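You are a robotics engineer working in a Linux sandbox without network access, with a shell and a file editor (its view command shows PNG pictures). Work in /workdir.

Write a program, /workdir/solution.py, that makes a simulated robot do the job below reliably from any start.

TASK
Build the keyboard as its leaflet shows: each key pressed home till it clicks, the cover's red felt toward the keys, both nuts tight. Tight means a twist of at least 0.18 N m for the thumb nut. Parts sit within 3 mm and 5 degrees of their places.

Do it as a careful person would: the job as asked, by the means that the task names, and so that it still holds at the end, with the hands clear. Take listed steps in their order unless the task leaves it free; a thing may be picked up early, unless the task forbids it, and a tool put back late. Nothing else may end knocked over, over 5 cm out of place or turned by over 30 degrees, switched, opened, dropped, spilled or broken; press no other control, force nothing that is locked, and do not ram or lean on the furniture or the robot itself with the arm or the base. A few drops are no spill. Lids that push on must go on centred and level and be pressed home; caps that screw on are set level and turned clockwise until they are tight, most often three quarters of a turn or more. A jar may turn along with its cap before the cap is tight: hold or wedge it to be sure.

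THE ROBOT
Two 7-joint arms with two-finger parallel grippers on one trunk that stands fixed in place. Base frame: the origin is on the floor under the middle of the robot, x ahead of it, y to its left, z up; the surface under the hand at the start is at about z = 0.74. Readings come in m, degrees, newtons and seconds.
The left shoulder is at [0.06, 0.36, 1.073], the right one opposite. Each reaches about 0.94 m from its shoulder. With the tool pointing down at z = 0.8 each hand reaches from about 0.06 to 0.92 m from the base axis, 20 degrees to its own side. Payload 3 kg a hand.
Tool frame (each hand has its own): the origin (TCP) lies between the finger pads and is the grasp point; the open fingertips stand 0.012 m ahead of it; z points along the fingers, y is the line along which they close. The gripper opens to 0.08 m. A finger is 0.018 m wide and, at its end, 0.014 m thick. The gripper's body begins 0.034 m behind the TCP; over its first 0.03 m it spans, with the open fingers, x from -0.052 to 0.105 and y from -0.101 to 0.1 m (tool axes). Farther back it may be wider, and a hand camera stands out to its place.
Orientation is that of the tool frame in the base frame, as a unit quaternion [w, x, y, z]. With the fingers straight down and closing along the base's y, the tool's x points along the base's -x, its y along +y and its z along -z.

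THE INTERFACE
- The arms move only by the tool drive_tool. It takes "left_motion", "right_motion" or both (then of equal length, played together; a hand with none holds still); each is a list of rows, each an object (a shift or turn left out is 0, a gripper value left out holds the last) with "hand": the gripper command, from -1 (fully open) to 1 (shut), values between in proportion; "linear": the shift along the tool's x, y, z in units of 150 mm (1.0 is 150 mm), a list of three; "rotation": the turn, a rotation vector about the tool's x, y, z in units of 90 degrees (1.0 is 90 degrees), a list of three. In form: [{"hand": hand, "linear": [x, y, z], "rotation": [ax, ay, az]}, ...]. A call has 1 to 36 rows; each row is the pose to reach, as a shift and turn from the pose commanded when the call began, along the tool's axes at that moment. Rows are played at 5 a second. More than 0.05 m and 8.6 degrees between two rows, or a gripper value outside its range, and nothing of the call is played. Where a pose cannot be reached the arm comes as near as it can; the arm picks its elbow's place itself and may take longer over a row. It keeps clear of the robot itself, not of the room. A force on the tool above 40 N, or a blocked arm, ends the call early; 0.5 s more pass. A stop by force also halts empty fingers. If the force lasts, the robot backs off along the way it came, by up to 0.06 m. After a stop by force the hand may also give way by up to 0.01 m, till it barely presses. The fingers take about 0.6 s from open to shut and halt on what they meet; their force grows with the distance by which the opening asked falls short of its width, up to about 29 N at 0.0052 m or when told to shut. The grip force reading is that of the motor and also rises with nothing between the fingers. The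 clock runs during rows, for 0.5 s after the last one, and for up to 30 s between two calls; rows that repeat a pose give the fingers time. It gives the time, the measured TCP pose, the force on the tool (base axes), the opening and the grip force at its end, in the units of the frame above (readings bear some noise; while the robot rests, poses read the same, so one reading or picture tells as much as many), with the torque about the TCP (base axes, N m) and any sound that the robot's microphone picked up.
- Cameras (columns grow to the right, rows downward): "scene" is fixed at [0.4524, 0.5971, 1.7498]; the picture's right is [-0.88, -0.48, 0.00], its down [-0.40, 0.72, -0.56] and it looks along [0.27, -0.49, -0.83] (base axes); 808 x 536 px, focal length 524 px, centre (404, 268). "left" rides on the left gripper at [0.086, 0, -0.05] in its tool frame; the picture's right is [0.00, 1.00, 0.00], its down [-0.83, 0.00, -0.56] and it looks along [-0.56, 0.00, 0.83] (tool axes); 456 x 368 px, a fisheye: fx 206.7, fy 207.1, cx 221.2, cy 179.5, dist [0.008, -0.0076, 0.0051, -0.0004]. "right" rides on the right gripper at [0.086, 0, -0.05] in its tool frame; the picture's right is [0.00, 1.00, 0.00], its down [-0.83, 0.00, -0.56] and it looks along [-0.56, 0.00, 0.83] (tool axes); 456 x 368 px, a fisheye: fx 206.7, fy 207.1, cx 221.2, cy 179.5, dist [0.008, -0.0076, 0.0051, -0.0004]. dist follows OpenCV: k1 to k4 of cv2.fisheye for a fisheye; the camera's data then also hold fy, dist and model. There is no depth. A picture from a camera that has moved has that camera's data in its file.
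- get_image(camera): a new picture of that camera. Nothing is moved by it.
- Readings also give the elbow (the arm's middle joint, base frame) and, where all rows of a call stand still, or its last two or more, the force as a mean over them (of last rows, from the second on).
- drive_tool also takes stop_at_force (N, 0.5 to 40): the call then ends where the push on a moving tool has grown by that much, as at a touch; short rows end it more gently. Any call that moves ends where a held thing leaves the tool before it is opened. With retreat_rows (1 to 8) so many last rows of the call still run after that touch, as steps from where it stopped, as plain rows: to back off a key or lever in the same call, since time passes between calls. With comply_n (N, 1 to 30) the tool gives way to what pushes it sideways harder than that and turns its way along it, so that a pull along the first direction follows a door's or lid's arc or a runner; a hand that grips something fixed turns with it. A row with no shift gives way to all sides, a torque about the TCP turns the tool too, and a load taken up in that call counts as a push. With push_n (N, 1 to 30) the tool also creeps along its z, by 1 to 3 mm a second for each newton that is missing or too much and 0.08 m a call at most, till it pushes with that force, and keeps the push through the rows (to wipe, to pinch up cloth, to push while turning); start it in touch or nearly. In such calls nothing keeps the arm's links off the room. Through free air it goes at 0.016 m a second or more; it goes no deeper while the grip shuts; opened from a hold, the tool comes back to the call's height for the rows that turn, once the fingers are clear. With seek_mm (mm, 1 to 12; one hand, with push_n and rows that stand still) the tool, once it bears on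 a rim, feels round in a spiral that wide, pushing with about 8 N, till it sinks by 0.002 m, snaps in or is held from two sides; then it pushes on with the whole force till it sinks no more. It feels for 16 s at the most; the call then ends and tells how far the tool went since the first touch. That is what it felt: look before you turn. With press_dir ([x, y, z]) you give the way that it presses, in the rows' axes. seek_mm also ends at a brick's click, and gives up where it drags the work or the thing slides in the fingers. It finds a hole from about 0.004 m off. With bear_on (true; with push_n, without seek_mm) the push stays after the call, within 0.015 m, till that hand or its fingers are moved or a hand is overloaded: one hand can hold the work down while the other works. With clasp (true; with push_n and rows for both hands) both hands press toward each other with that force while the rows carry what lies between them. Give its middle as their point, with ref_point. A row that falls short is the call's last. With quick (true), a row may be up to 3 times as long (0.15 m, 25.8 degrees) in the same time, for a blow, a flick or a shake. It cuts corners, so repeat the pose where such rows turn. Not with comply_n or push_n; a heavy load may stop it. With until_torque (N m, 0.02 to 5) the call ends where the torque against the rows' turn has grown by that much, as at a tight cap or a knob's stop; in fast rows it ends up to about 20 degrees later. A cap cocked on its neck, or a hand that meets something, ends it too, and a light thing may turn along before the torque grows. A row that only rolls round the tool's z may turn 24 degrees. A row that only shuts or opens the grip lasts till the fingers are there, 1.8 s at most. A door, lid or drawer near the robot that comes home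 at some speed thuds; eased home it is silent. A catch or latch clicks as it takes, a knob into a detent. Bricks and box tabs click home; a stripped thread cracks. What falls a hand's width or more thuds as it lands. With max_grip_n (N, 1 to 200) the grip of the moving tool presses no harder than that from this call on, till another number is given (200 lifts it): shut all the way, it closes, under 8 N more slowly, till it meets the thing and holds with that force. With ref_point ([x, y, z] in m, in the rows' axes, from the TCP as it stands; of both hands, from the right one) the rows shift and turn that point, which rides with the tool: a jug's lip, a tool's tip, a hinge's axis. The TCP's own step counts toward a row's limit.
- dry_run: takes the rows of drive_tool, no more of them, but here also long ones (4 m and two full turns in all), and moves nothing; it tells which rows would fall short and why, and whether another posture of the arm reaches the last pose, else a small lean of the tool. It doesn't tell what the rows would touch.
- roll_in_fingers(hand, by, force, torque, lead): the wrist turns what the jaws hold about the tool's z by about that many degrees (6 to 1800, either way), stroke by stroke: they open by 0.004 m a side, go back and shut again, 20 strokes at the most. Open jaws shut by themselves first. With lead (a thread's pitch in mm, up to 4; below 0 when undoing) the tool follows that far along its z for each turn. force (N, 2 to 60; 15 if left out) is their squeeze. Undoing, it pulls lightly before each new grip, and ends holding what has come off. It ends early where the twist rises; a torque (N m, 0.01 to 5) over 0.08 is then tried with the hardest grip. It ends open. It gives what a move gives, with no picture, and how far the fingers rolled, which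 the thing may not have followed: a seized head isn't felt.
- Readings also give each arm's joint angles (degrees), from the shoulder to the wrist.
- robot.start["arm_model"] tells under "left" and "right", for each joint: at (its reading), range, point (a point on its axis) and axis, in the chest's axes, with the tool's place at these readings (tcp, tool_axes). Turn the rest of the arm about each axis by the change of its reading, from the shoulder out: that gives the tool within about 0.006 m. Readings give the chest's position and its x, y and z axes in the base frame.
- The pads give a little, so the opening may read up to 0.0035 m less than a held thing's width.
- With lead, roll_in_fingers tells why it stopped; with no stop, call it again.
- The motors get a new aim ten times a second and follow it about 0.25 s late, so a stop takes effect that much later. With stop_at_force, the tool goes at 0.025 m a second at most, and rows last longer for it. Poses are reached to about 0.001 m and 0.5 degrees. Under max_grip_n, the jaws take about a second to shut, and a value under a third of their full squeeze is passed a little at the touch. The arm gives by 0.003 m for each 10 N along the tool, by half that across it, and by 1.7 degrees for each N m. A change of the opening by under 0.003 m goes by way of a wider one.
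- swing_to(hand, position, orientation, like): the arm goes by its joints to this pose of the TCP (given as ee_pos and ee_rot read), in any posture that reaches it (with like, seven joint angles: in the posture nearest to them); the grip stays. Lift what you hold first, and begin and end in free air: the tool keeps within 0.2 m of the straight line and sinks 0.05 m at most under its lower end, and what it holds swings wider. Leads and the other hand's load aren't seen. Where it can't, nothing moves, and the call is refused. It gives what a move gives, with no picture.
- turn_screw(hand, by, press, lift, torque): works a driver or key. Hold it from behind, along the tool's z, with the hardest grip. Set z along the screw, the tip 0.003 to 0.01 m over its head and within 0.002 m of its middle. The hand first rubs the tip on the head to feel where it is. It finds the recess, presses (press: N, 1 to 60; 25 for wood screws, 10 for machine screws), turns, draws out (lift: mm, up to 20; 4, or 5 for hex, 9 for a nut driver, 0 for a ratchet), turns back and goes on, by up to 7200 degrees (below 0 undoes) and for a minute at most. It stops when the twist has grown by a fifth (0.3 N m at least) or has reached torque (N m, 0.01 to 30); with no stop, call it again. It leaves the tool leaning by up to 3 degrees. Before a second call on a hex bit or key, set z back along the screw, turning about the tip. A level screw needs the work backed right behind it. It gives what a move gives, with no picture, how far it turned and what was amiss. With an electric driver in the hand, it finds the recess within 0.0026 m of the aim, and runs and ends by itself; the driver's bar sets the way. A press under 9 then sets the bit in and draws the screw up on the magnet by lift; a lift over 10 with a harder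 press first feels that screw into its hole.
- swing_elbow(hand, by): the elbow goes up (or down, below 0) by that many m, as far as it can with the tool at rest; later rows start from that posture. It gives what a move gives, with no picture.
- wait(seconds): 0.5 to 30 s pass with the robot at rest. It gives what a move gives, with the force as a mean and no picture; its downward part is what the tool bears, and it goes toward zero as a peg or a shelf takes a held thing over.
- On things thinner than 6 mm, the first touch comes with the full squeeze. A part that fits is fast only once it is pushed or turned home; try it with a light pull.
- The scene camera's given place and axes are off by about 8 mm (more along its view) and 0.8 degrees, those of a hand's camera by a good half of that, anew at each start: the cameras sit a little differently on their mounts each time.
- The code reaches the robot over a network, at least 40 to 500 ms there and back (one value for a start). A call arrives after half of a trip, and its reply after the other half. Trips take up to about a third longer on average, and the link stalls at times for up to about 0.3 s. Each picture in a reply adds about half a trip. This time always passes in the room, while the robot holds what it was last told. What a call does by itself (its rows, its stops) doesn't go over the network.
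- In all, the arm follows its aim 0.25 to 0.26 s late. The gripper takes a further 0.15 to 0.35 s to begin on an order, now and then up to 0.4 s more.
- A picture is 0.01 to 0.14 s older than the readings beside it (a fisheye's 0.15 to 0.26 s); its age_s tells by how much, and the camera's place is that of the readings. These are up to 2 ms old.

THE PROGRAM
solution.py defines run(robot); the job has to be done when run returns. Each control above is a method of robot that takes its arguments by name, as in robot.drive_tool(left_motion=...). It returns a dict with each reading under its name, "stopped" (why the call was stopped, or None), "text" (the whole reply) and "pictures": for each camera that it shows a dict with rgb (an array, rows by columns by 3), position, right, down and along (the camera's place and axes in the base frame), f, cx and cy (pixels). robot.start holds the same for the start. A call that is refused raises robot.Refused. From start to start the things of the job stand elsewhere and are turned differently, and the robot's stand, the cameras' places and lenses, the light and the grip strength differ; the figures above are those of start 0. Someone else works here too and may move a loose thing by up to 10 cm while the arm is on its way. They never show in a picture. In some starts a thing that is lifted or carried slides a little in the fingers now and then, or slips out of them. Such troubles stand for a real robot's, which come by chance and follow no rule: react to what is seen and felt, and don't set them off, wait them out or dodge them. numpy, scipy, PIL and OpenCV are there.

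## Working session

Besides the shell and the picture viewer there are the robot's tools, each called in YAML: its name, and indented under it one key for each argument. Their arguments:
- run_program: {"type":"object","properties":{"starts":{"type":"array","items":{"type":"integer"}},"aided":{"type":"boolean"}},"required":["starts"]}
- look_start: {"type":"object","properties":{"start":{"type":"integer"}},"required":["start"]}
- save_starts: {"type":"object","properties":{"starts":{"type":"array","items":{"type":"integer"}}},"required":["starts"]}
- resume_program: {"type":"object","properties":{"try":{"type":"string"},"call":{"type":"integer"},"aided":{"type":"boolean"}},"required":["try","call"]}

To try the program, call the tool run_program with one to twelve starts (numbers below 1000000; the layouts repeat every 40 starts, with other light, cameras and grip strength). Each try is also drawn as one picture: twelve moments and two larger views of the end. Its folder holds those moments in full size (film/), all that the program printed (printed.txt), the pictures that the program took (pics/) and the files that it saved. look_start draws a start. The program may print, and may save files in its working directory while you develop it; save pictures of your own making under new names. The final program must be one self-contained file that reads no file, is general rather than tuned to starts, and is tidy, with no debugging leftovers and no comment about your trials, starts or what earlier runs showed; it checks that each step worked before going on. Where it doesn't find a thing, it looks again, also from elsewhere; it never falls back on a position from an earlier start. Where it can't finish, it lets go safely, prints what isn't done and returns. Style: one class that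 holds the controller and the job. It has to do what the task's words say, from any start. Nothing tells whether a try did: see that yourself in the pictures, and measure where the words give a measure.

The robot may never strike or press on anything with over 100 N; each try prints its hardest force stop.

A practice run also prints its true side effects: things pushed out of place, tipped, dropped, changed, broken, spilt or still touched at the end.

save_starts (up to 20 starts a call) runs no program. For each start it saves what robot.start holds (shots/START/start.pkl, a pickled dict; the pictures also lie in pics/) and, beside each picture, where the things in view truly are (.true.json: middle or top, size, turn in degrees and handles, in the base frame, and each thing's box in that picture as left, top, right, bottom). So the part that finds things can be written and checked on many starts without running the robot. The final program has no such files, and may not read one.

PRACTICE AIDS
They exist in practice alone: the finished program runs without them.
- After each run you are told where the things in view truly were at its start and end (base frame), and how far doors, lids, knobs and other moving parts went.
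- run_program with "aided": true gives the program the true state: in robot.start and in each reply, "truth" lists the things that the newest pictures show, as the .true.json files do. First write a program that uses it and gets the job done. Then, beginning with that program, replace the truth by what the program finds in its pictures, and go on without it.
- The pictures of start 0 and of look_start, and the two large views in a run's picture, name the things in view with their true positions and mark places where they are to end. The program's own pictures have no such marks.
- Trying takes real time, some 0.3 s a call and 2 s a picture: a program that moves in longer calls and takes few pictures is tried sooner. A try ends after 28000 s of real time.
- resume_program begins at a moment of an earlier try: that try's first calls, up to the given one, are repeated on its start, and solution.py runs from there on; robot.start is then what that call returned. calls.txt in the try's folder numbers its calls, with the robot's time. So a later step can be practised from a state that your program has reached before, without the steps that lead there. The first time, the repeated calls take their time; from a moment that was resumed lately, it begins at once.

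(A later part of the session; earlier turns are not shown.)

View /workdir/v/a.png

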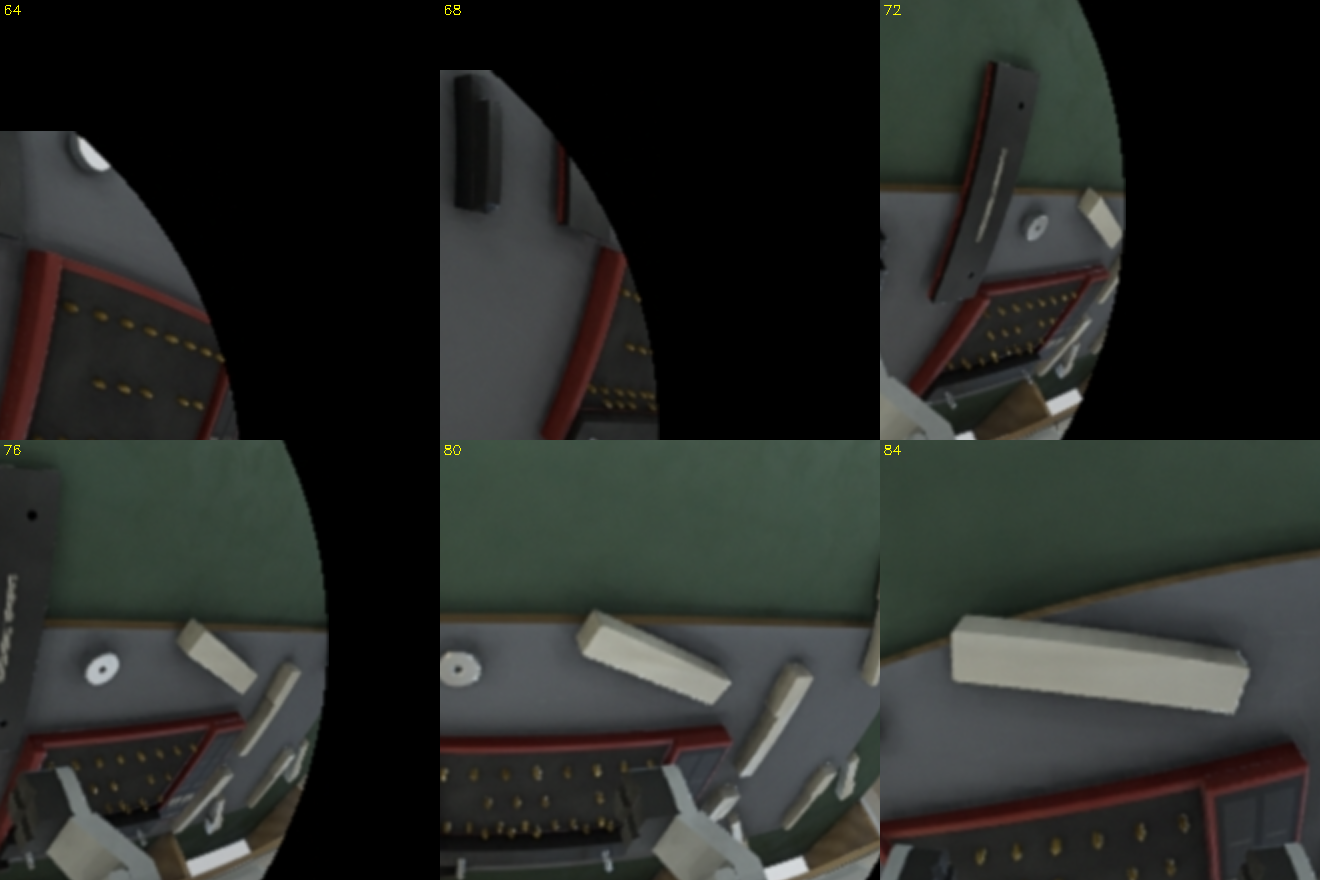

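```bash
cd /workdir; ls; wc -l src/*.py; cat build.sh mk.sh; cat devwrap.py
```

```text
ba1.py
ba2.py
baseviews.pkl
build.sh
cal.pkl
cal0.pkl
cam.py
core.py
devwrap.py
dv.py
ed.py
eng.py
ex1.py
ex2.py
ex3.py
ex4.py
ex5.py
ex6.py
geo1.py
geo2.py
geo3.py
layouts.pkl
lg
lib0.py
lib1.py
mk.sh
mock
mock.py
o1.txt
o2.txt
pics
runs
sh.py
shots
solution.py
src
start0
stats.py
stats2.py
t1.py
t10.py
t11.py
t12.py
t13.py
t14.py
t15.py
t16.py
t17.py
t18.py
t19.py
t2.py
t20.py
t21.py
t22.py
t23.py
t24.py
t25.py
t26.py
t27.py
t3.py
t4.py
t5.py
t6.py
t7.py
t8.py
t9.py
t_fing.py
u1.py
u2.py
u3.py
u4.py
u5.py
u6.py
u7.py
v
x1.py
x2.py
   23 src/a_head.py
  158 src/b_geom.py
  117 src/c_kit.py
  166 src/d_view.py
   66 src/e_case.py
  257 src/f_find.py
  167 src/g_reach.py
  307 src/h_plan.py
  613 src/i_job.py
 1874 total
#!/bin/bash
cd /workdir; cat src/[a-z]_*.py > core.py
#!/bin/bash
cd /workdir; ./build.sh; cat core.py devwrap.py $1 > solution.py; python3 -m pyflakes core.py 2>/dev/null; python3 -c "import ast;ast.parse(open('solution.py').read())"


# ---- dev wrapper
import pickle as _pk, time as _t, traceback as _tb, os as _os
np.set_printoptions(precision=1,suppress=True,linewidth=200)
_log=open('log.txt','w'); _shots=open('shots.pkl','wb'); _B=[None]; _stack=[]; _n=[0]; _truth=[None]; _last=[None]
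def _pv(T): return np.round(np.r_[T[:3,3]*1000,turn_of(T)],1)
def _tv(h,T): return f"{np.round(T[:3,3]*1000,1)} yaw {upright_yaw(T):.0f} lean {angle(T[:3,2],-Z):.0f}"
def _w(s):
    b=_B[0]; _log.write(f"{b.state['time_s'] if b else 0:7.1f} #{_n[0]} {' '*len(_stack)}{s}\n"); _log.flush()
_FAM={'white piano key':'white','black piano key':'black','hinge cover':'cover','thumb nut':'nut'}
def _match(name,pose):
    c=[t for t in _truth[0] or [] if _FAM.get(t['name'])==KINDS[name].family]
    if not c: return ''
    t=min(c,key=lambda t:np.linalg.norm(t['centre']-pose[:3,3]))
    return f" | d {np.round((pose[:3,3]-t['centre'])*1000,1)} yaw {wrap(heading(pose[:3,0])-t['yaw']-90):.0f} tilt {angle(pose[:3,2],Z):.0f}/{t['tilt']}"
def _s(x):
    if isinstance(x,np.ndarray): return str(_pv(x)) if x.shape==(4,4) else str(np.round(x*1000,1)) if x.size<7 else 'arr'
    if isinstance(x,Record):
        if hasattr(x,'rivals'): return f"<{x.name} {_pv(x.pose)} sc {x.score:.2f} b {getattr(x,'borne',0):.2f} in {x.inside:.2f} ar {getattr(x,'around',0):.2f} riv {' '.join(k[:2]+'%.2f'%g.score for k,g in x.rivals.items() if k!=x.name)}{_match(x.name,x.pose)}>"
        if hasattr(x,'twist'): return f"<move {x.hand} {_tv(x.hand,x.tool)} op {x.opening*1000:.0f} tw {x.twist} n {x.carries} cost {x.cost:.1f} -> {_tv(x.hand,x.release)}>"
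        if hasattr(x,'stroke'): return f"<push {x.hand} {_tv(x.hand,x.tool)} op {x.opening*1000:.0f} way {heading(x.way):.0f} len {x.length}>"
        return 'rec'
    if isinstance(x,(list,tuple)): return '['+', '.join(_s(y) for y in x[:16])+']'
    if isinstance(x,float): return '%.4f'%x
    return str(x)[:60]
class _Proxy:
    def __init__(s,r): s._r=r; s.start=r.start; s.Refused=r.Refused
    def __getattr__(s,k):
        def f(**a):
            _n[0]+=1; r=getattr(s._r,k)(**a)
            if k=='get_image':
                _truth[0]=r.get('truth'); b=_B[0]; h=a['camera']; p=dict(r['pictures'][h]); p['rgb']=cv2.imencode('.png',p['rgb'])[1]
                strip=lambda q:Record(**{k:v for k,v in vars(q).items() if k not in('views','rivals')})
                _pk.dump(dict(n=_n[0],hand=h,tool=b.tool(h),width=b.width(h),pic=p,truth=_truth[0],stack=list(_stack),mounts=b.mounts,case=b.case,bench=b.bench,held=b.held,seated=len(b.seated),loose=[strip(q) for q in b.loose]),_shots); _shots.flush(); _w('picture')
            elif k=='dry_run':
                t=[v for q,v in r.items() if 'short' in q]
                if t: _w('dry: '+t[0][:170])
            else:
                h='left' if 'left_motion' in a else 'right' if 'right_motion' in a else a.get('hand'); b=_B[0]; b.state=r
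                if k=='wait':
                    d=max(np.linalg.norm(np.array(r[q+'_ee_pos'])-_last[0][q+'_ee_pos']) for q in SIDE); _last[0]=r
                    if d>.0005: _w(f'. wait {d*1000:.1f}')
                    return r
                _last[0]=r
                _w(f". {h[0]} {len(a.get(h+'_motion',[]))} {[k for k in a if 'motion' not in k]} {_tv(h,b.tool(h))} F {r[h+'_wrist_force']} M {r[h+'_moment'][2]} w {r[h+'_width']*1000:.1f} {'HEARD '+str(r['heard']) if r.get('heard') else ''} {'STOP '+r['stopped'][:110] if r['stopped'] else ''}")
            return r
        return f
def _trace(f,name,skip=0,args=True,after=None):
    def g(*a,**k):
        if args: _w(f"{name} {' '.join(_s(x) for x in a[skip:])}")
        _stack.append(name); t=_t.process_time()
        try: r=f(*a,**k)
        except Setback as e:
            _stack.pop()
            if not getattr(e,'seen',0): e.seen=1; _w(f'SETBACK in {name}: {e}')
            raise
        _stack.pop(); dt=_t.process_time()-t
        if r is not None and _s(r)!='rec' or after: _w(f"{name} = {_s(r)} {after(*a) if after else ''} {'cpu %.0f'%dt if dt>2 else ''}")
        return r
    return g
for _k in 'survey look_for_missing pick set_down put_aside nudge lower_in press screw_down make_room do_step recover'.split(): setattr(Builder,_k,_trace(getattr(Builder,_k),_k,1))
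for _k in 'choose_move hemmed_in confirm turning_range'.split(): setattr(Builder,_k,_trace(getattr(Builder,_k),_k,1,False))
Builder.inspect=_trace(Builder.inspect,'inspect',1,True,lambda b,p:_s(p))
Builder.find_case=_trace(Builder.find_case,'find_case',1,True,lambda b:f"{_pv(b.case)} {[_pv(m) for m in b.mounts.values()]}")
Builder.sight_seat=_trace(Builder.sight_seat,'sight_seat',1,False,lambda b,v:str(_pv(inverse(b.bench)@b.case)))
_fh=fit_held
def fit_held(view,name,held,*a):
    r=_fh(view,name,held,*a); _w(f"fit_held {'SLID' if r[1] else ''} {support([view],KINDS[name].shape,view.tool@r[0])[0]:.2f} {_pv(inverse(held)@r[0])}{_match(name,view.tool@r[0])}"); return r
_se=search
def search(*a):
    r=_se(*a)
    for p in r: _w('found '+_s(p))
    return r
best_push=_trace(best_push,'best_push',1,False)
def run(robot):
    b=Builder(_Proxy(robot)); _last[0]=robot.start; _B[0]=b
    try: DEV(b) if 'DEV' in globals() else b.build()
    except Exception: _w('CRASH '+_tb.format_exc()); print(_tb.format_exc()[-600:])
    import resource; _w(f'END rss {resource.getrusage(0).ru_maxrss//1024} cpu {_t.process_time():.0f} seated {len(b.seated)}')
```

```bash
cd /workdir; cat src/a_head.py src/b_geom.py src/c_kit.py
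```

```text
"""Builds the one-octave keyboard kit with two arms.

Everything is found with the hand cameras, by fitting solid models of the kit to the pictures.
Poses are 4 x 4 matrices; lengths are in metres, except in the kit's dimensions (mm).
The axes of the case and of every part: x toward the rear, y to the player's left, z up.
"""
import functools
import itertools
from types import SimpleNamespace as Record

import cv2
import numpy as np
from scipy import ndimage
from scipy.optimize import least_squares
from scipy.spatial import ConvexHull
from scipy.spatial.transform import Rotation

cv2.setNumThreads(1)

MM = 0.001
X, Y, Z = np.eye(3)


# ---------------------------------------------------------------- frames and solids

def unit(v):
    return v / (np.linalg.norm(v, axis=-1, keepdims=True) + 1e-12)


def shift(offset):
    pose = np.eye(4)
    pose[:3, 3] = offset
    return pose


def turn(axis, degrees=1.0):
    """The turn by the rotation vector axis * degrees."""
    pose = np.eye(4)
    pose[:3, :3] = cv2.Rodrigues(np.radians(np.asarray(axis, float) * degrees))[0]
    return pose


def turn_of(pose):
    """The rotation vector of a pose, in degrees."""
    return Rotation.from_matrix(pose[:3, :3]).as_rotvec(degrees=True)


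def turn_onto(a, b):
    """The shortest turn that takes direction a onto direction b."""
    normal = np.cross(a, b)
    return turn(unit(normal), np.degrees(np.arctan2(np.linalg.norm(normal), np.dot(a, b))))


def angle(a, b):
    return np.degrees(np.arccos(np.clip(unit(a) @ unit(b), -1, 1)))


def heading(v):
    return np.degrees(np.arctan2(v[1], v[0]))


def wrap(degrees):
    return (degrees + 180) % 360 - 180


def inverse(pose):
    result = np.eye(4)
    result[:3, :3] = pose[:3, :3].T
    result[:3, 3] = -pose[:3, :3].T @ pose[:3, 3]
    return result


def carry(pose, points):
    return points @ pose[:3, :3].T + pose[:3, 3]


def spun(pose, rotation):
    """The pose, turned about its own origin by a turn given in the outer axes."""
    result = pose.copy()
    result[:3, :3] = rotation[:3, :3] @ pose[:3, :3]
    return result


def gap(a, b):
    """How far two poses are apart: metres and degrees."""
    return np.linalg.norm(a[:3, 3] - b[:3, 3]), np.linalg.norm(turn_of(inverse(a) @ b))


def box(xs, ys, zs):
    return np.array(list(itertools.product(xs, ys, zs)), float) * MM


def drum(x, y, radius, zs, sides=24):
    angles = np.linspace(0, 2 * np.pi, sides, endpoint=False)
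    return np.array([(x + radius * np.cos(a), y + radius * np.sin(a), z)
                     for a in angles for z in zs]) * MM


def solid(*pieces, prints=(), spacing=3 * MM):
    """A union of convex pieces, each given by its corners, with points along its edges.

    prints are outlines (lists of corners) drawn on faces that look up.
    """
    planes, edges = [], []
    for corners in pieces:
        hull = ConvexHull(corners)
        normals = hull.equations[:, :3]
        planes.append(np.unique(hull.equations.round(7), axis=0))
        for face, neighbours in enumerate(hull.neighbors):
            for opposite, other in enumerate(neighbours):
                if other > face and normals[face] @ normals[other] < 0.9999:
                    ends = corners[np.delete(hull.simplices[face], opposite)]
                    edges.append((*ends, normals[face], normals[other]))
    for outline in prints:
        edges += [(a, b, Z, Z) for a, b in zip(outline, outline[1:])]
    points, along, faces, length = [], [], [], []
    for a, b, first, second in edges:
        count = max(1, round(np.linalg.norm(b - a) / spacing))
        points += [a + (b - a) * (i + 0.5) / count for i in range(count)]
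        along += [unit(b - a)] * count
        faces += [(first, second)] * count
        length += [np.linalg.norm(b - a) / count] * count
    points, along, faces, length = map(np.array, (points, along, faces, length))
    shape = Record(planes=np.vstack(planes), corners=np.vstack(pieces),
                   starts=np.cumsum([0] + [len(p) for p in planes[:-1]]))
    bend = np.sum(faces[:, 0] * faces[:, 1], axis=1)
    printed = bend > 0.9999
    real = np.ones(len(points), bool)
    for this, other in ((0, 1), (1, 0)):
        onward = unit(faces[:, other] - bend[:, None] * faces[:, this])
        real &= printed | ~contains(shape, points + (0.3 * onward - 0.02 * faces[:, this]) * MM)
    shape.points, shape.along, shape.faces = points[real], along[real], faces[real]
    shape.length, shape.sharp = length[real], (printed | (bend < 0.5))[real]
    return shape


def assembled(members):
    """One solid made of (solid, pose) members."""
    shape = Record()
    shape.planes = np.vstack([s.planes @ inverse(pose) for s, pose in members])
    counts = np.cumsum([0] + [len(s.planes) for s, _ in members])
    shape.starts = np.concatenate([s.starts + n for (s, _), n in zip(members, counts)])
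    for name in ("points", "corners"):
        setattr(shape, name, np.vstack([carry(pose, getattr(s, name)) for s, pose in members]))
    for name in ("along", "faces"):
        setattr(shape, name, np.vstack([getattr(s, name) @ pose[:3, :3].T for s, pose in members]))
    for name in ("length", "sharp"):
        setattr(shape, name, np.concatenate([getattr(s, name) for s, _ in members]))
    return shape


def distance_to(shape, points):
    """Roughly how far points lie outside a solid; below zero inside."""
    heights = points @ shape.planes[:, :3].T + shape.planes[:, 3]
    return np.maximum.reduceat(heights, shape.starts, axis=1).min(axis=1)


def contains(shape, points):
    return distance_to(shape, points) < 0


def hides(shape, eye, points, margin=-0.05 * MM):
    """Which points the solid, grown by margin, hides from the eye."""
    normals, offsets = shape.planes[:, :3], shape.planes[:, 3] - margin
    near, far = normals @ eye + offsets, points @ normals.T + offsets
    crossing = near / np.where(near == far, 1e-12, near - far)
    enter = np.where(near > 0, np.where(far < 0, crossing, 2.0), 0.0)
    leave = np.where((near <= 0) & (far > 0), crossing, 1.0)
    return (np.maximum.reduceat(enter, shape.starts, axis=1)
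            < np.minimum.reduceat(leave, shape.starts, axis=1)).any(axis=1)




def top_of(shape, points):
    """The height of a solid's top over each point's x and y; zero beside it."""
    slope = shape.planes[:, 2]
    levels = -(points[:, :2] @ shape.planes[:, :2].T + shape.planes[:, 3]) / np.where(abs(slope) < 1e-6, 1e-6, slope)
    tops = np.minimum.reduceat(np.where(slope > -1e-6, levels, 9), shape.starts, axis=1)
    bottoms = np.maximum.reduceat(np.where(slope > -1e-6, -9, levels), shape.starts, axis=1)
    return np.where(tops > bottoms, np.maximum(tops, 0), 0).max(axis=1)
# ---------------------------------------------------------------- the kit, the bench and the hand

def ring(x, y, z, radius):
    points = drum(x, y, radius, [z], sides=12)
    return np.vstack([points, points[:1]])


def rectangle(xs, ys, z):
    return box(xs, ys, [z])[[0, 1, 3, 2, 0]]


def part_kind(family, shade, shape, holds, holes=()):
    """A kind of part. holes are places and normals. A hold is the axis along which the fingers
    close, the sides that they may come from, and the middle and size of the block they grip."""
    low, high = shape.corners.min(axis=0), shape.corners.max(axis=0)
    grid = np.array(list(itertools.product(*np.linspace(low, high, 24).T)))
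    return Record(family=family, shade=shade, shape=shape, size=high - low,
                  middle=grid[distance_to(shape, grid) < 1e-6].mean(axis=0),
                  holes=[(np.array(place) * MM, normal) for place, normal in holes],
                  holds=[(axis, sides, np.array(place) * MM, np.array(size) * MM)
                         for axis, sides, place, size in holds])


def white_key(left_notch, right_notch):
    tail = (-11 + 6.25 * right_notch, 11 - 6.25 * left_notch)
    middle, width = sum(tail) / 2, tail[1] - tail[0]
    places = [(x, middle, width) for x in (-4, 14, 32, 48)] + [(-32, 0, 22), (-49, 0, 22)]
    return part_kind(
        "white", "light", solid(box((-60, -18), (-11, 11), (-9, 9)), box((-19, 60), tail, (-9, 9))),
        holds=[(axis, (side, -side), (x, y, 0), (0, w, 18))
               for axis, side in ((Y, Z), (Z, Y)) for x, y, w in places],
        holes=[((-40, 0, -9), -Z), ((40, middle, -9), -Z)])


def black_key():
    raised = np.vstack([box((-38.3, 22.7), (-5.9, 5.9), [2.6]), box((-32, 22.7), (-4.8, 4.8), [14.7])])
    return part_kind(
        "black", "dark", solid(box((-38.3, 38.5), (-5.9, 5.9), (-15, 2.7)), raised),
        holds=[(axis, (side, -side), (x, 0, 0), (0, 11, 30))
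               for axis, side in ((Y, Z), (Z, Y)) for x in (-4, -21, 12)]
        + [(X, (Y, -Y), (0, 0, z), (77, 12, 0)) for z in (-6, -2, -10)]
        + [(X, (Z, -Z), (0, y, -6), (77, 0, 18)) for y in (0, -4, 4)])


def cover():
    return part_kind(
        "cover", "dark", solid(box((-24, 24), (-95.5, 95.5), (-5, 5)), prints=[ring(8, y, 5, 3) for y in STUDS]),
        holds=[(X, (Z,), (0, y, 0), (48, 0, 10)) for y in (23.5, 0, -25, 50, -45, 82, -66)],
        holes=[((8, y, 5), Z) for y in STUDS])


def thumb_nut():
    shape = solid(drum(0, 0, 13, (-1.5, 6.5)), drum(0, 0, 6.5, (-6.5, -1.4), sides=16),
                  prints=[ring(0, 0, 6.5, 2.7)])
    return part_kind("nut", "light", shape, holds=[(Y, (Z, -Z), (x, 0, 2.5), (0, 26, 8)) for x in (0, -3, 3)]
                     + [(Y, (X, -X), (0, 0, 2.5), (0, 26, 0))])


def pin(x, y):
    return np.vstack([drum(x, y, 2.3, (-1, 6.4), sides=8), drum(x, y, 1.1, [9.4], sides=8)])


PALM = np.vstack([box((-16, 19), (-98, 98), [-35]), box((-26, 26), (-102, 102), [-75]),
                  box((-32, 32), (-102, 102), (-100, -128))])
HAND_BODY = [PALM, box((-52, -20), (-18, 18), (-85, -45)), drum(0, 0, 55, (-290, -128), sides=8),
             np.vstack([box([x], (-16, 16), [z]) for x, z in ((101, -54), (79, -66), (115, -76), (93, -90))])]


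def fingers(opening_mm):
    """Both fingers' pieces, in the tool frame like the body with its camera and wrist."""
    pieces = []
    for side in (-1, 1):
        inner, step, tip, knuckle = side * (opening_mm / 2 + np.array([0, 3, 14, 26]))
        pieces += [box((-9, 9), (inner, tip), (-7, 12.4)),
                   np.vstack([box((-9, 9), (step, tip), [-6]), box((-11, 11), (step, knuckle), (-28, -35))])]
    return pieces


@functools.cache
def hand_in_view(opening_mm):
    return solid(PALM, *fingers(opening_mm), spacing=1)


STUDS = (70.5, -70.5)
WHITE_ROW = [(82.25 - 23.5 * i, notch) for i, notch in enumerate(
    ["right", "both", "left", "right", "both", "both", "left", "no"])]
BLACK_ROW = (70.5, 47, 0, -23.5, -47)
KINDS = {"right-notch key": white_key(0, 1), "both-notch key": white_key(1, 1),
         "left-notch key": white_key(1, 0), "no-notch key": white_key(0, 0),
         "black key": black_key(), "cover": cover(), "nut": thumb_nut()}

# The leaflet's steps in their order: each a kind of part and its seat in the case.
STEPS = ([(f"{notch}-notch key", shift(np.array([0, y, 9]) * MM)) for y, notch in WHITE_ROW]
         + [("black key", shift(np.array([21.5, y, 15]) * MM)) for y in BLACK_ROW]
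         + [("cover", shift(np.array([70, 0, 23]) * MM))]
         + [("nut", shift(np.array([78, y, 34.5]) * MM)) for y in STUDS])

PIN_PLACES = np.array(
    [(0, y) + place[:2] / MM for y, notch in WHITE_ROW for place, _ in KINDS[f"{notch}-notch key"].holes]
    + [(x, y) for y in BLACK_ROW for x in (-0.5, 51.5)])
CASE_PIECES = [box((-65.8, 94), (-106, 150), (-14, -0.3)), box((-65.8, 94), (95.7, 150), (-14, 8)),
               box((-65.8, 94), (-106, -95.7), (-14, 8)), box((61.8, 94), (-95.5, 95.5), (-14, 17.8)),
               *[drum(78, y, 2.7, (17, 39), sides=8) for y in STUDS]]
CASE = solid(*CASE_PIECES, *[pin(x, y) for x, y in PIN_PLACES],
             prints=[rectangle((41, 55), ys, 8.6) for ys in ((103.5, 120.7), (125.3, 142.5))]
             + [rectangle((-60.8, 89.5), (99, 147), 8.6), box([-60], (-95.5, 95.5), [-0.2])])

# The bench, in the axes of the case: the board under it and the leaflet stand behind it.
TABLE_Z, BOARD_Z, CASE_Z = 0.74, 0.752, 0.766
BOARD = solid(box((-161, 179.5), (-368.7, 411.3), (-26, -14)), spacing=10 * MM)
LEDGE_X, LEDGE_Z = 189 * MM, (55 * MM, 77 * MM)
BRACKETS = [box((189, 380), (y - 9, y + 9), (-26, 60)) for y in (-569, -179, 221, 611)]
STAND = solid(np.vstack([box([x], (-578, 620), [z]) for x, z in ((189, 55), (189, 77), (355, 336), (380, 55))]),
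              *BRACKETS, spacing=1)
FURNITURE = solid(box((-161, 179.5), (-368.7, 411.3), (-26, -14)), *BRACKETS, spacing=1)
TABLE_TOP = ((-0.40, 0.26), (-0.555, 0.595))
CASE_BULK = solid(*CASE_PIECES, box((-43, 55), (-88, 88), (-1, 9.5)), spacing=1)
```

```bash
cd /workdir; cat src/i_job.py | head -330
```

```text
# ---------------------------------------------------------------- the controller and the job

PARKED = {hand: shift([0.38, 0.48 * side, 1.0]) @ POINTING_DOWN for hand, side in SIDE.items()}
# How far above its seat a part first meets the case, and from where down it is caught on its pins or studs.
ENTRY = {"white": (9.4 * MM, 7.8 * MM), "black": (18 * MM, 7.8 * MM), "cover": (21 * MM, 14 * MM), "nut": (11 * MM, 7.5 * MM)}
SEARCH_STEPS = np.array([(0, 0, 0), (0, 0, 0), (1.2, 0, 0), (-1.2, 0, 0), (0, 0.9, 0), (0, -0.9, 0)]) * MM
THREAD_PITCH, TIGHT = 0.9 * MM, 0.25


class Setback(Exception):
    """Something did not go as planned; the step may be tried again."""


class Builder:
    """Drives the robot and keeps track of the case, the loose parts and the steps that are done."""

    def __init__(self, robot):
        self.robot, self.state, self.sounds = robot, robot.start, []
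        self.mounts = {hand: np.eye(4) for hand in SIDE}
        self.bench = self.case = self.ground = None
        self.loose, self.seated, self.lost_at, self.doubted = [], [], [], []
        self.held = None

    # ------------------------------------------------------------ readings and plain moves

    def tool(self, hand):
        w, x, y, z = self.state[f"{hand}_ee_rot"]
        pose = shift(self.state[f"{hand}_ee_pos"])
        pose[:3, :3] = Rotation.from_quat([x, y, z, w]).as_matrix()
        return pose

    def width(self, hand):
        return self.state[f"{hand}_width"]

    def rows(self, hand, poses):
        steps = inverse(self.tool(hand)) @ np.array(poses)
        return [{"linear": (step[:3, 3] / 0.15).tolist(), "rotation": (turn_of(step) / 90).tolist()} for step in steps]

    def drive(self, hand, rows, **options):
        """Plays rows; says whether they were stopped early."""
        self.state = self.robot.drive_tool(**{f"{hand}_motion": rows}, **options)
        self.sounds.append(str(self.state.get("heard")))
        self.check_load()
        return bool(self.state["stopped"])

    def check_load(self):
        held = self.held
        if held and self.width(held.hand) < held.width - 3.5 * MM:
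            self.lost_at.append(self.tool(held.hand)[:3, 3])
            self.held = None
            raise Setback(f"the {held.name} left the fingers")

    def open_to(self, hand, opening, **options):
        self.drive(hand, [{"hand": float(np.clip(1 - 2 * opening / OPEN, -1, 1))}], **options)

    def glide(self, hand, target):
        """Moves through free air, starting and ending softly."""
        path = way_points(hand, self.tool(hand), target)
        degrees = sum(gap(a, b)[1] for a, b in zip(path, path[1:]))
        for end in (path[len(path) // 2], target) if degrees > 165 else (target,):
            distance, turned = gap(self.tool(hand), end)
            shares = np.linspace(0, 1, 2 + int(1.5 * max(distance / 0.07, turned / 17, 0.7)))[1:]
            rows = self.rows(hand, between(hand, self.tool(hand), end, shares ** 2 * (3 - 2 * shares)))
            if self.drive(hand, rows + rows[-1:] * 3, quick=True):
                raise Setback(f"the {hand} arm was stopped on its way")
        if np.greater(gap(self.tool(hand), target), (12 * MM, 5)).any():
            raise Setback(f"the {hand} arm fell short")

    def align(self, hand, target, tolerance):
        """Takes out what is left between the tool and a near pose."""
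        for _ in range(4):
            distance, degrees = gap(self.tool(hand), target)
            if distance < tolerance and degrees < tolerance / MM:
                return
            share = 0.7 if distance < 2 * MM else 1
            self.drive(hand, self.rows(hand, between(hand, self.tool(hand), target, [share] * 2)))

    def feel(self, hand, offset, force, pace=2.5 * MM, slow_for=15 * MM):
        """Shifts the tool, the last part slowly, and stops at a touch; says whether it touched."""
        length = np.linalg.norm(offset)
        fast = max(length - slow_for, 0)
        marks = np.concatenate([np.linspace(0, fast, 1 + int(np.ceil(fast / (5 * MM))))[1:],
                                np.linspace(fast, length, 2 + int((length - fast) / pace))[1:], [length]])
        poses = [shift(unit(offset) * mark) @ self.tool(hand) for mark in marks]
        return self.drive(hand, self.rows(hand, poses), stop_at_force=force)

    def rise(self, hand, offset):
        """Takes the tool straight away from where it worked."""
        self.glide(hand, shift(offset) @ self.tool(hand))

    def can_follow(self, hand, corners):
        """Whether the arm can go through the given poses from where it is."""
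        poses = [self.tool(hand)]
        for corner in corners:
            poses += list(between(hand, poses[-1], corner, (0.25, 0.5, 0.75, 1)))
        rows, last = self.rows(hand, poses[1:]), np.zeros(3)
        for row in rows:
            rotation = np.array(row["rotation"])
            last = min(rotation, rotation - 4 * unit(rotation), key=lambda r: np.linalg.norm(r - last))
            row["rotation"] = last.tolist()
        try:
            return f"{hand} hand would fall short" not in self.robot.dry_run(**{f"{hand}_motion": rows})
        except self.robot.Refused:
            return False

    def route(self, hand, start, target, chart):
        load = carry(self.held.pose, KINDS[self.held.name].shape.points) if self.held and self.held.hand == hand else None
        return find_route(chart, hand, start, target, self.width(hand), load)

    def travel(self, hand, target):
        """Brings the tool to a pose by a way that is clear of all that is known."""
        self.clear_other(hand)
        corners = self.route(hand, self.tool(hand), target, self.chart())
        if corners is None:
            raise Setback(f"no free way for the {hand} hand")
        for corner in corners:
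            self.glide(hand, corner)

    def park(self, hand):
        if gap(self.tool(hand), PARKED[hand])[0] > 0.02:
            for corner in self.route(hand, self.tool(hand), PARKED[hand], self.chart()) or [
                    shift([-0.05, 0, 0.08]) @ self.tool(hand), PARKED[hand]]:
                self.glide(hand, corner)

    def clear_other(self, hand):
        self.park("left" if hand == "right" else "right")

    # ------------------------------------------------------------ what is where

    def built(self):
        """The solids of the case and of what is already in it."""
        return [(CASE, self.case)] + [(KINDS[name].shape, self.case @ seat) for name, seat in self.seated]

    def bulk(self):
        return [(CASE_BULK, self.case)] + self.built()[1:]

    def blockers(self, point, without=None):
        near = [part for part in self.loose if part is not without and np.linalg.norm(part.pose[:3, 3] - point) < 0.15]
        return self.bulk() + [(STAND, self.bench)] + [(KINDS[part.name].shape, part.pose) for part in near]

    def chart(self, without=None, steps=None):
        """The heights of all things but one, with the given steps taken as done."""
        members = [(FURNITURE, self.bench), (CASE_BULK, self.case)]
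        members += [(KINDS[name].shape, self.case @ seat) for name, seat in (self.seated if steps is None else steps)]
        members += [(KINDS[part.name].shape, part.pose) for part in self.loose if part is not without]
        return make_chart(draw_heights(members), self.bench)

    def missing(self):
        """How many parts of each family are neither in place nor known to lie anywhere."""
        names = [name for name, _ in self.seated] + [part.name for part in self.loose]
        return {family: sum(name in NAMES[family] for name, _ in STEPS) - sum(name in NAMES[family] for name in names)
                for family in FOOTPRINTS}

    # ------------------------------------------------------------ looking

    def photograph(self, hand):
        """Takes a picture once the arm has come to rest."""
        for _ in range(4):
            before, self.state = self.tool(hand), self.robot.wait(seconds=0.5)
            if np.less(gap(before, self.tool(hand)), (0.6 * MM, 0.2)).all():
                break
        self.check_load()
        picture = self.robot.get_image(camera=hand)["pictures"][hand]
        return make_view(picture, self.mounts[hand], self.tool(hand), self.width(hand))

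    def look(self, hands, point, toward, distance, yaw=None):
        """Takes a picture of a point from about a direction, with the hand that does it best; or None."""
        chart, options = self.chart(), []
        for hand in hands:
            idle = gap(self.tool(hand), PARKED[hand])[0] < 0.02
            options += [(cost + idle, hand, tool) for cost, tool in itertools.islice(
                view_options(chart, hand, self.tool(hand), point, toward, distance, yaw), 12)]
        for _, hand, tool in sorted(options, key=lambda option: option[0]):
            corners = self.route(hand, self.tool(hand), tool, chart)
            self.clear_other(hand)
            if corners and self.can_follow(hand, corners):
                for corner in corners:
                    self.glide(hand, corner)
                if self.width(hand) < OPEN - 4 * MM:
                    self.open_to(hand, OPEN)
                return self.photograph(hand)
        return None

    def find_case(self):
        """Finds the case, and with it how each camera really sits on its hand."""
        middle, spots = np.array([0.7, 0, CASE_Z]), []
        for offset in (0, 0.08, -0.08, 0.16):
            for hand in SIDE:
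                spots.append(spot_case(self.photograph(hand), middle, 0.16, 0.3))
            best = max(spots, key=lambda spot: spot.score)
            if best.score > 0.3:
                break
            for hand, side in SIDE.items():
                self.glide(hand, shift([0.48 + offset, 0.22 * side, 1.0]) @ POINTING_DOWN)
        self.bench = self.case = best.pose
        sightings = []
        for hand, side in SIDE.items():
            for yaw, distance in ((0, 0.19), (-80 * side, 0.17), (-35 * side, 0.21), (30 * side, 0.2)):
                if sum(sighting[0] == hand for sighting in sightings) < 3:
                    view = self.look([hand], carry(self.case, 20 * MM * Y), turn(Z, yaw)[:3, :3] @ [-0.45, 0, 1], distance, yaw)
                    borne, pose = sight_case(view, self.case) if view else (0, None)
                    if borne > 0.42:
                        sightings.append((hand, view.given, inverse(view.pose) @ pose))
        if {sighting[0] for sighting in sightings} != set(SIDE):
            raise Setback("the case was not found")
        self.case, self.mounts = solve_mounts(sightings, self.case)
        self.bench = self.case
        self.ground = draw_heights([(BOARD, self.bench)])

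    def weighed(self, views):
        """The views that could be taken, each with its evidence of loose parts."""
        views = [view for view in views if view]
        if not views:
            raise Setback("no pose to look from")
        for view in views:
            weigh_evidence(view, self.bench, self.bulk())
        return views

    def add_finds(self, views, grid):
        built = self.bulk() + [(STAND, self.bench)]
        self.loose += search(self.weighed(views), grid, self.ground, built, self.loose, self.missing())

    def survey(self, offset=(0, 0)):
        """Looks over the whole table for the parts that are missing."""
        views = []
        for hand, side in SIDE.items():
            for x, y in ((50, 85), (50, 250), (50, 410), (-185, 410), (-185, 250), (-185, 85)):
                point = carry(self.bench, np.array([x + offset[0], 20 + side * y + offset[1], -14]) * MM)
                views.append(self.look([hand], point, [-0.45, 0, 1], 0.23, yaw=0))
        self.add_finds(views, carry(self.bench, plan_grid(np.array([-0.07, 0.02, 0]), 0.33, 0.58, 2 * MM)))

    def look_for_missing(self, rounds):
        """Looks where things went missing, and then everywhere."""
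        while self.lost_at:
            point = self.lost_at.pop() * [1, 1, 0] + BOARD_Z * Z
            for toward in ([-0.3, 0, 1], [-0.3, 0.5, 1], [-0.3, -0.5, 1]):
                if any(self.missing().values()):
                    self.add_finds([self.look(SIDE, point, toward, 0.23)], plan_grid(point, 0.22, 0.22, 2 * MM))
        for offset in ((0, 0), (50, 70), (-50, -70))[:rounds]:
            if any(self.missing().values()):
                self.survey(offset)

    def forget(self, part):
        self.loose = [other for other in self.loose if other is not part]

    def check_neighbours(self, views, part):
        """Makes sure that the other parts in view are still where they were."""
        gone = [other for other in self.loose if other is not part and has_gone(views, other)
                and all(gap(other.pose, pose)[0] > 4 * MM for pose in self.doubted)]
        for other in gone:
            self.forget(other)
            self.doubted.append(other.pose)
            self.lost_at.append(other.pose[:3, 3])
        if gone:
            raise Setback(f"a {gone[0].name} has been moved")

    def inspect(self, part):
        """Looks at a part closely from two sides, to be sure what it is and how it lies."""
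        kind, point = KINDS[part.name], part.pose[:3, 3]
        long = part.pose[:3, np.argmax(kind.size * (1 - abs(part.pose[2, :3])))] * [1, 1, 0]
        across = np.cross(unit(long), Z) if kind.family != "nut" else np.array([-0.6, 1.1, 0])
        views = self.weighed([self.look(SIDE, point, Z + 0.55 * across * [1 if kind.family == "nut" else way, way, 0],
                                        0.11 + 0.45 * kind.size.max()) for way in (1, -1)])
        found = identify(views, kind.family, point, heading(long), self.ground, self.blockers(point, part), part)
        if not credible(found):
            self.forget(part)
            self.lost_at.append(point)
            raise Setback(f"the {part.name} is no longer where it was")
        vars(part).update(vars(found), inspected=True, views=views)
        self.check_neighbours(views, part)

    def confirm(self, hand, part):
        """Checks from above a part that it still lies as it did; gives the small change of its pose."""
        view, = self.weighed([self.photograph(hand)])
        blockers = self.blockers(part.pose[:3, 3], part)
        alone = fit_resting([view], part.name, part.pose, self.ground, blockers)
        if has_gone([view], part) or np.greater(gap(alone, part.pose), (3 * MM, 6 if part.name != "nut" else 180)).any():
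            part.inspected = False
            raise Setback(f"the {part.name} has been moved")
        self.check_neighbours([view], part)
        before, part.pose = part.pose, fit_resting(part.views + [view], part.name, part.pose, self.ground, blockers)
        return shift(part.pose[:3, 3] - before[:3, 3]) if part.name == "nut" else part.pose @ inverse(before)

    def sight_load(self):
        """Measures how the held part sits in the fingers; gives the picture."""
        held = self.held
        view = self.photograph(held.hand)
        held.pose, slid = fit_held(view, held.name, held.gripped)
        if slid:
            held.gripped = held.pose
        return view

    def sight_seat(self, view):
        """Measures the case again, in the same picture as the part over it."""
        shape = assembled([(solid_, inverse(self.case) @ pose) for solid_, pose in self.built()])
        blockers = [(KINDS[self.held.name].shape, view.tool @ self.held.pose)]
        pose = fit([view], shape, self.case, (3, 3, 0.25, 0.2, 0.2, 1), (6, 4, 3, 2, 1.5), blockers, prior=self.bench)
        if support([view], shape, pose, blockers)[0] < 0.3:
            raise Setback("the case is not where it was")
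        self.case = pose

    # ------------------------------------------------------------ handling a part

    def choose_move(self, part, seat, direct=True):
        """The best move for a part that the arm can really make, or None."""
        scene, chart = Record(chart=self.chart(part), thorough=True), self.chart()
        for move in itertools.islice(good_moves(scene, part.name, part.pose, seat, direct), 14):
            hand, hover, above = move.hand, shift(move.lift) @ move.tool, shift(40 * MM * Z) @ move.release
            corners = find_route(chart, hand, self.tool(hand), hover, move.opening)
            self.clear_other(hand)
            if corners and self.can_follow(hand, corners + [move.tool, hover, above, move.release]):
                return move
        return None

    def pick(self, part, move):
        hand, grips = move.hand, grips_of(part.name)
        self.travel(hand, shift(move.lift) @ move.tool)
        tool = self.confirm(hand, part) @ move.tool
        self.open_to(hand, move.opening)
        self.align(hand, shift(move.lift) @ tool, 1.2 * MM)
        touched = self.feel(hand, -move.lift, 4)
        part.inspected = False
        if touched and gap(self.tool(hand), tool)[0] > 2 * MM:
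            self.glide(hand, shift(move.lift) @ tool)
            raise Setback(f"the hand touched something on its way to the {part.name}")
        if not touched:
            self.align(hand, tool, 0.8 * MM)
        self.open_to(hand, 0, max_grip_n=200)
```

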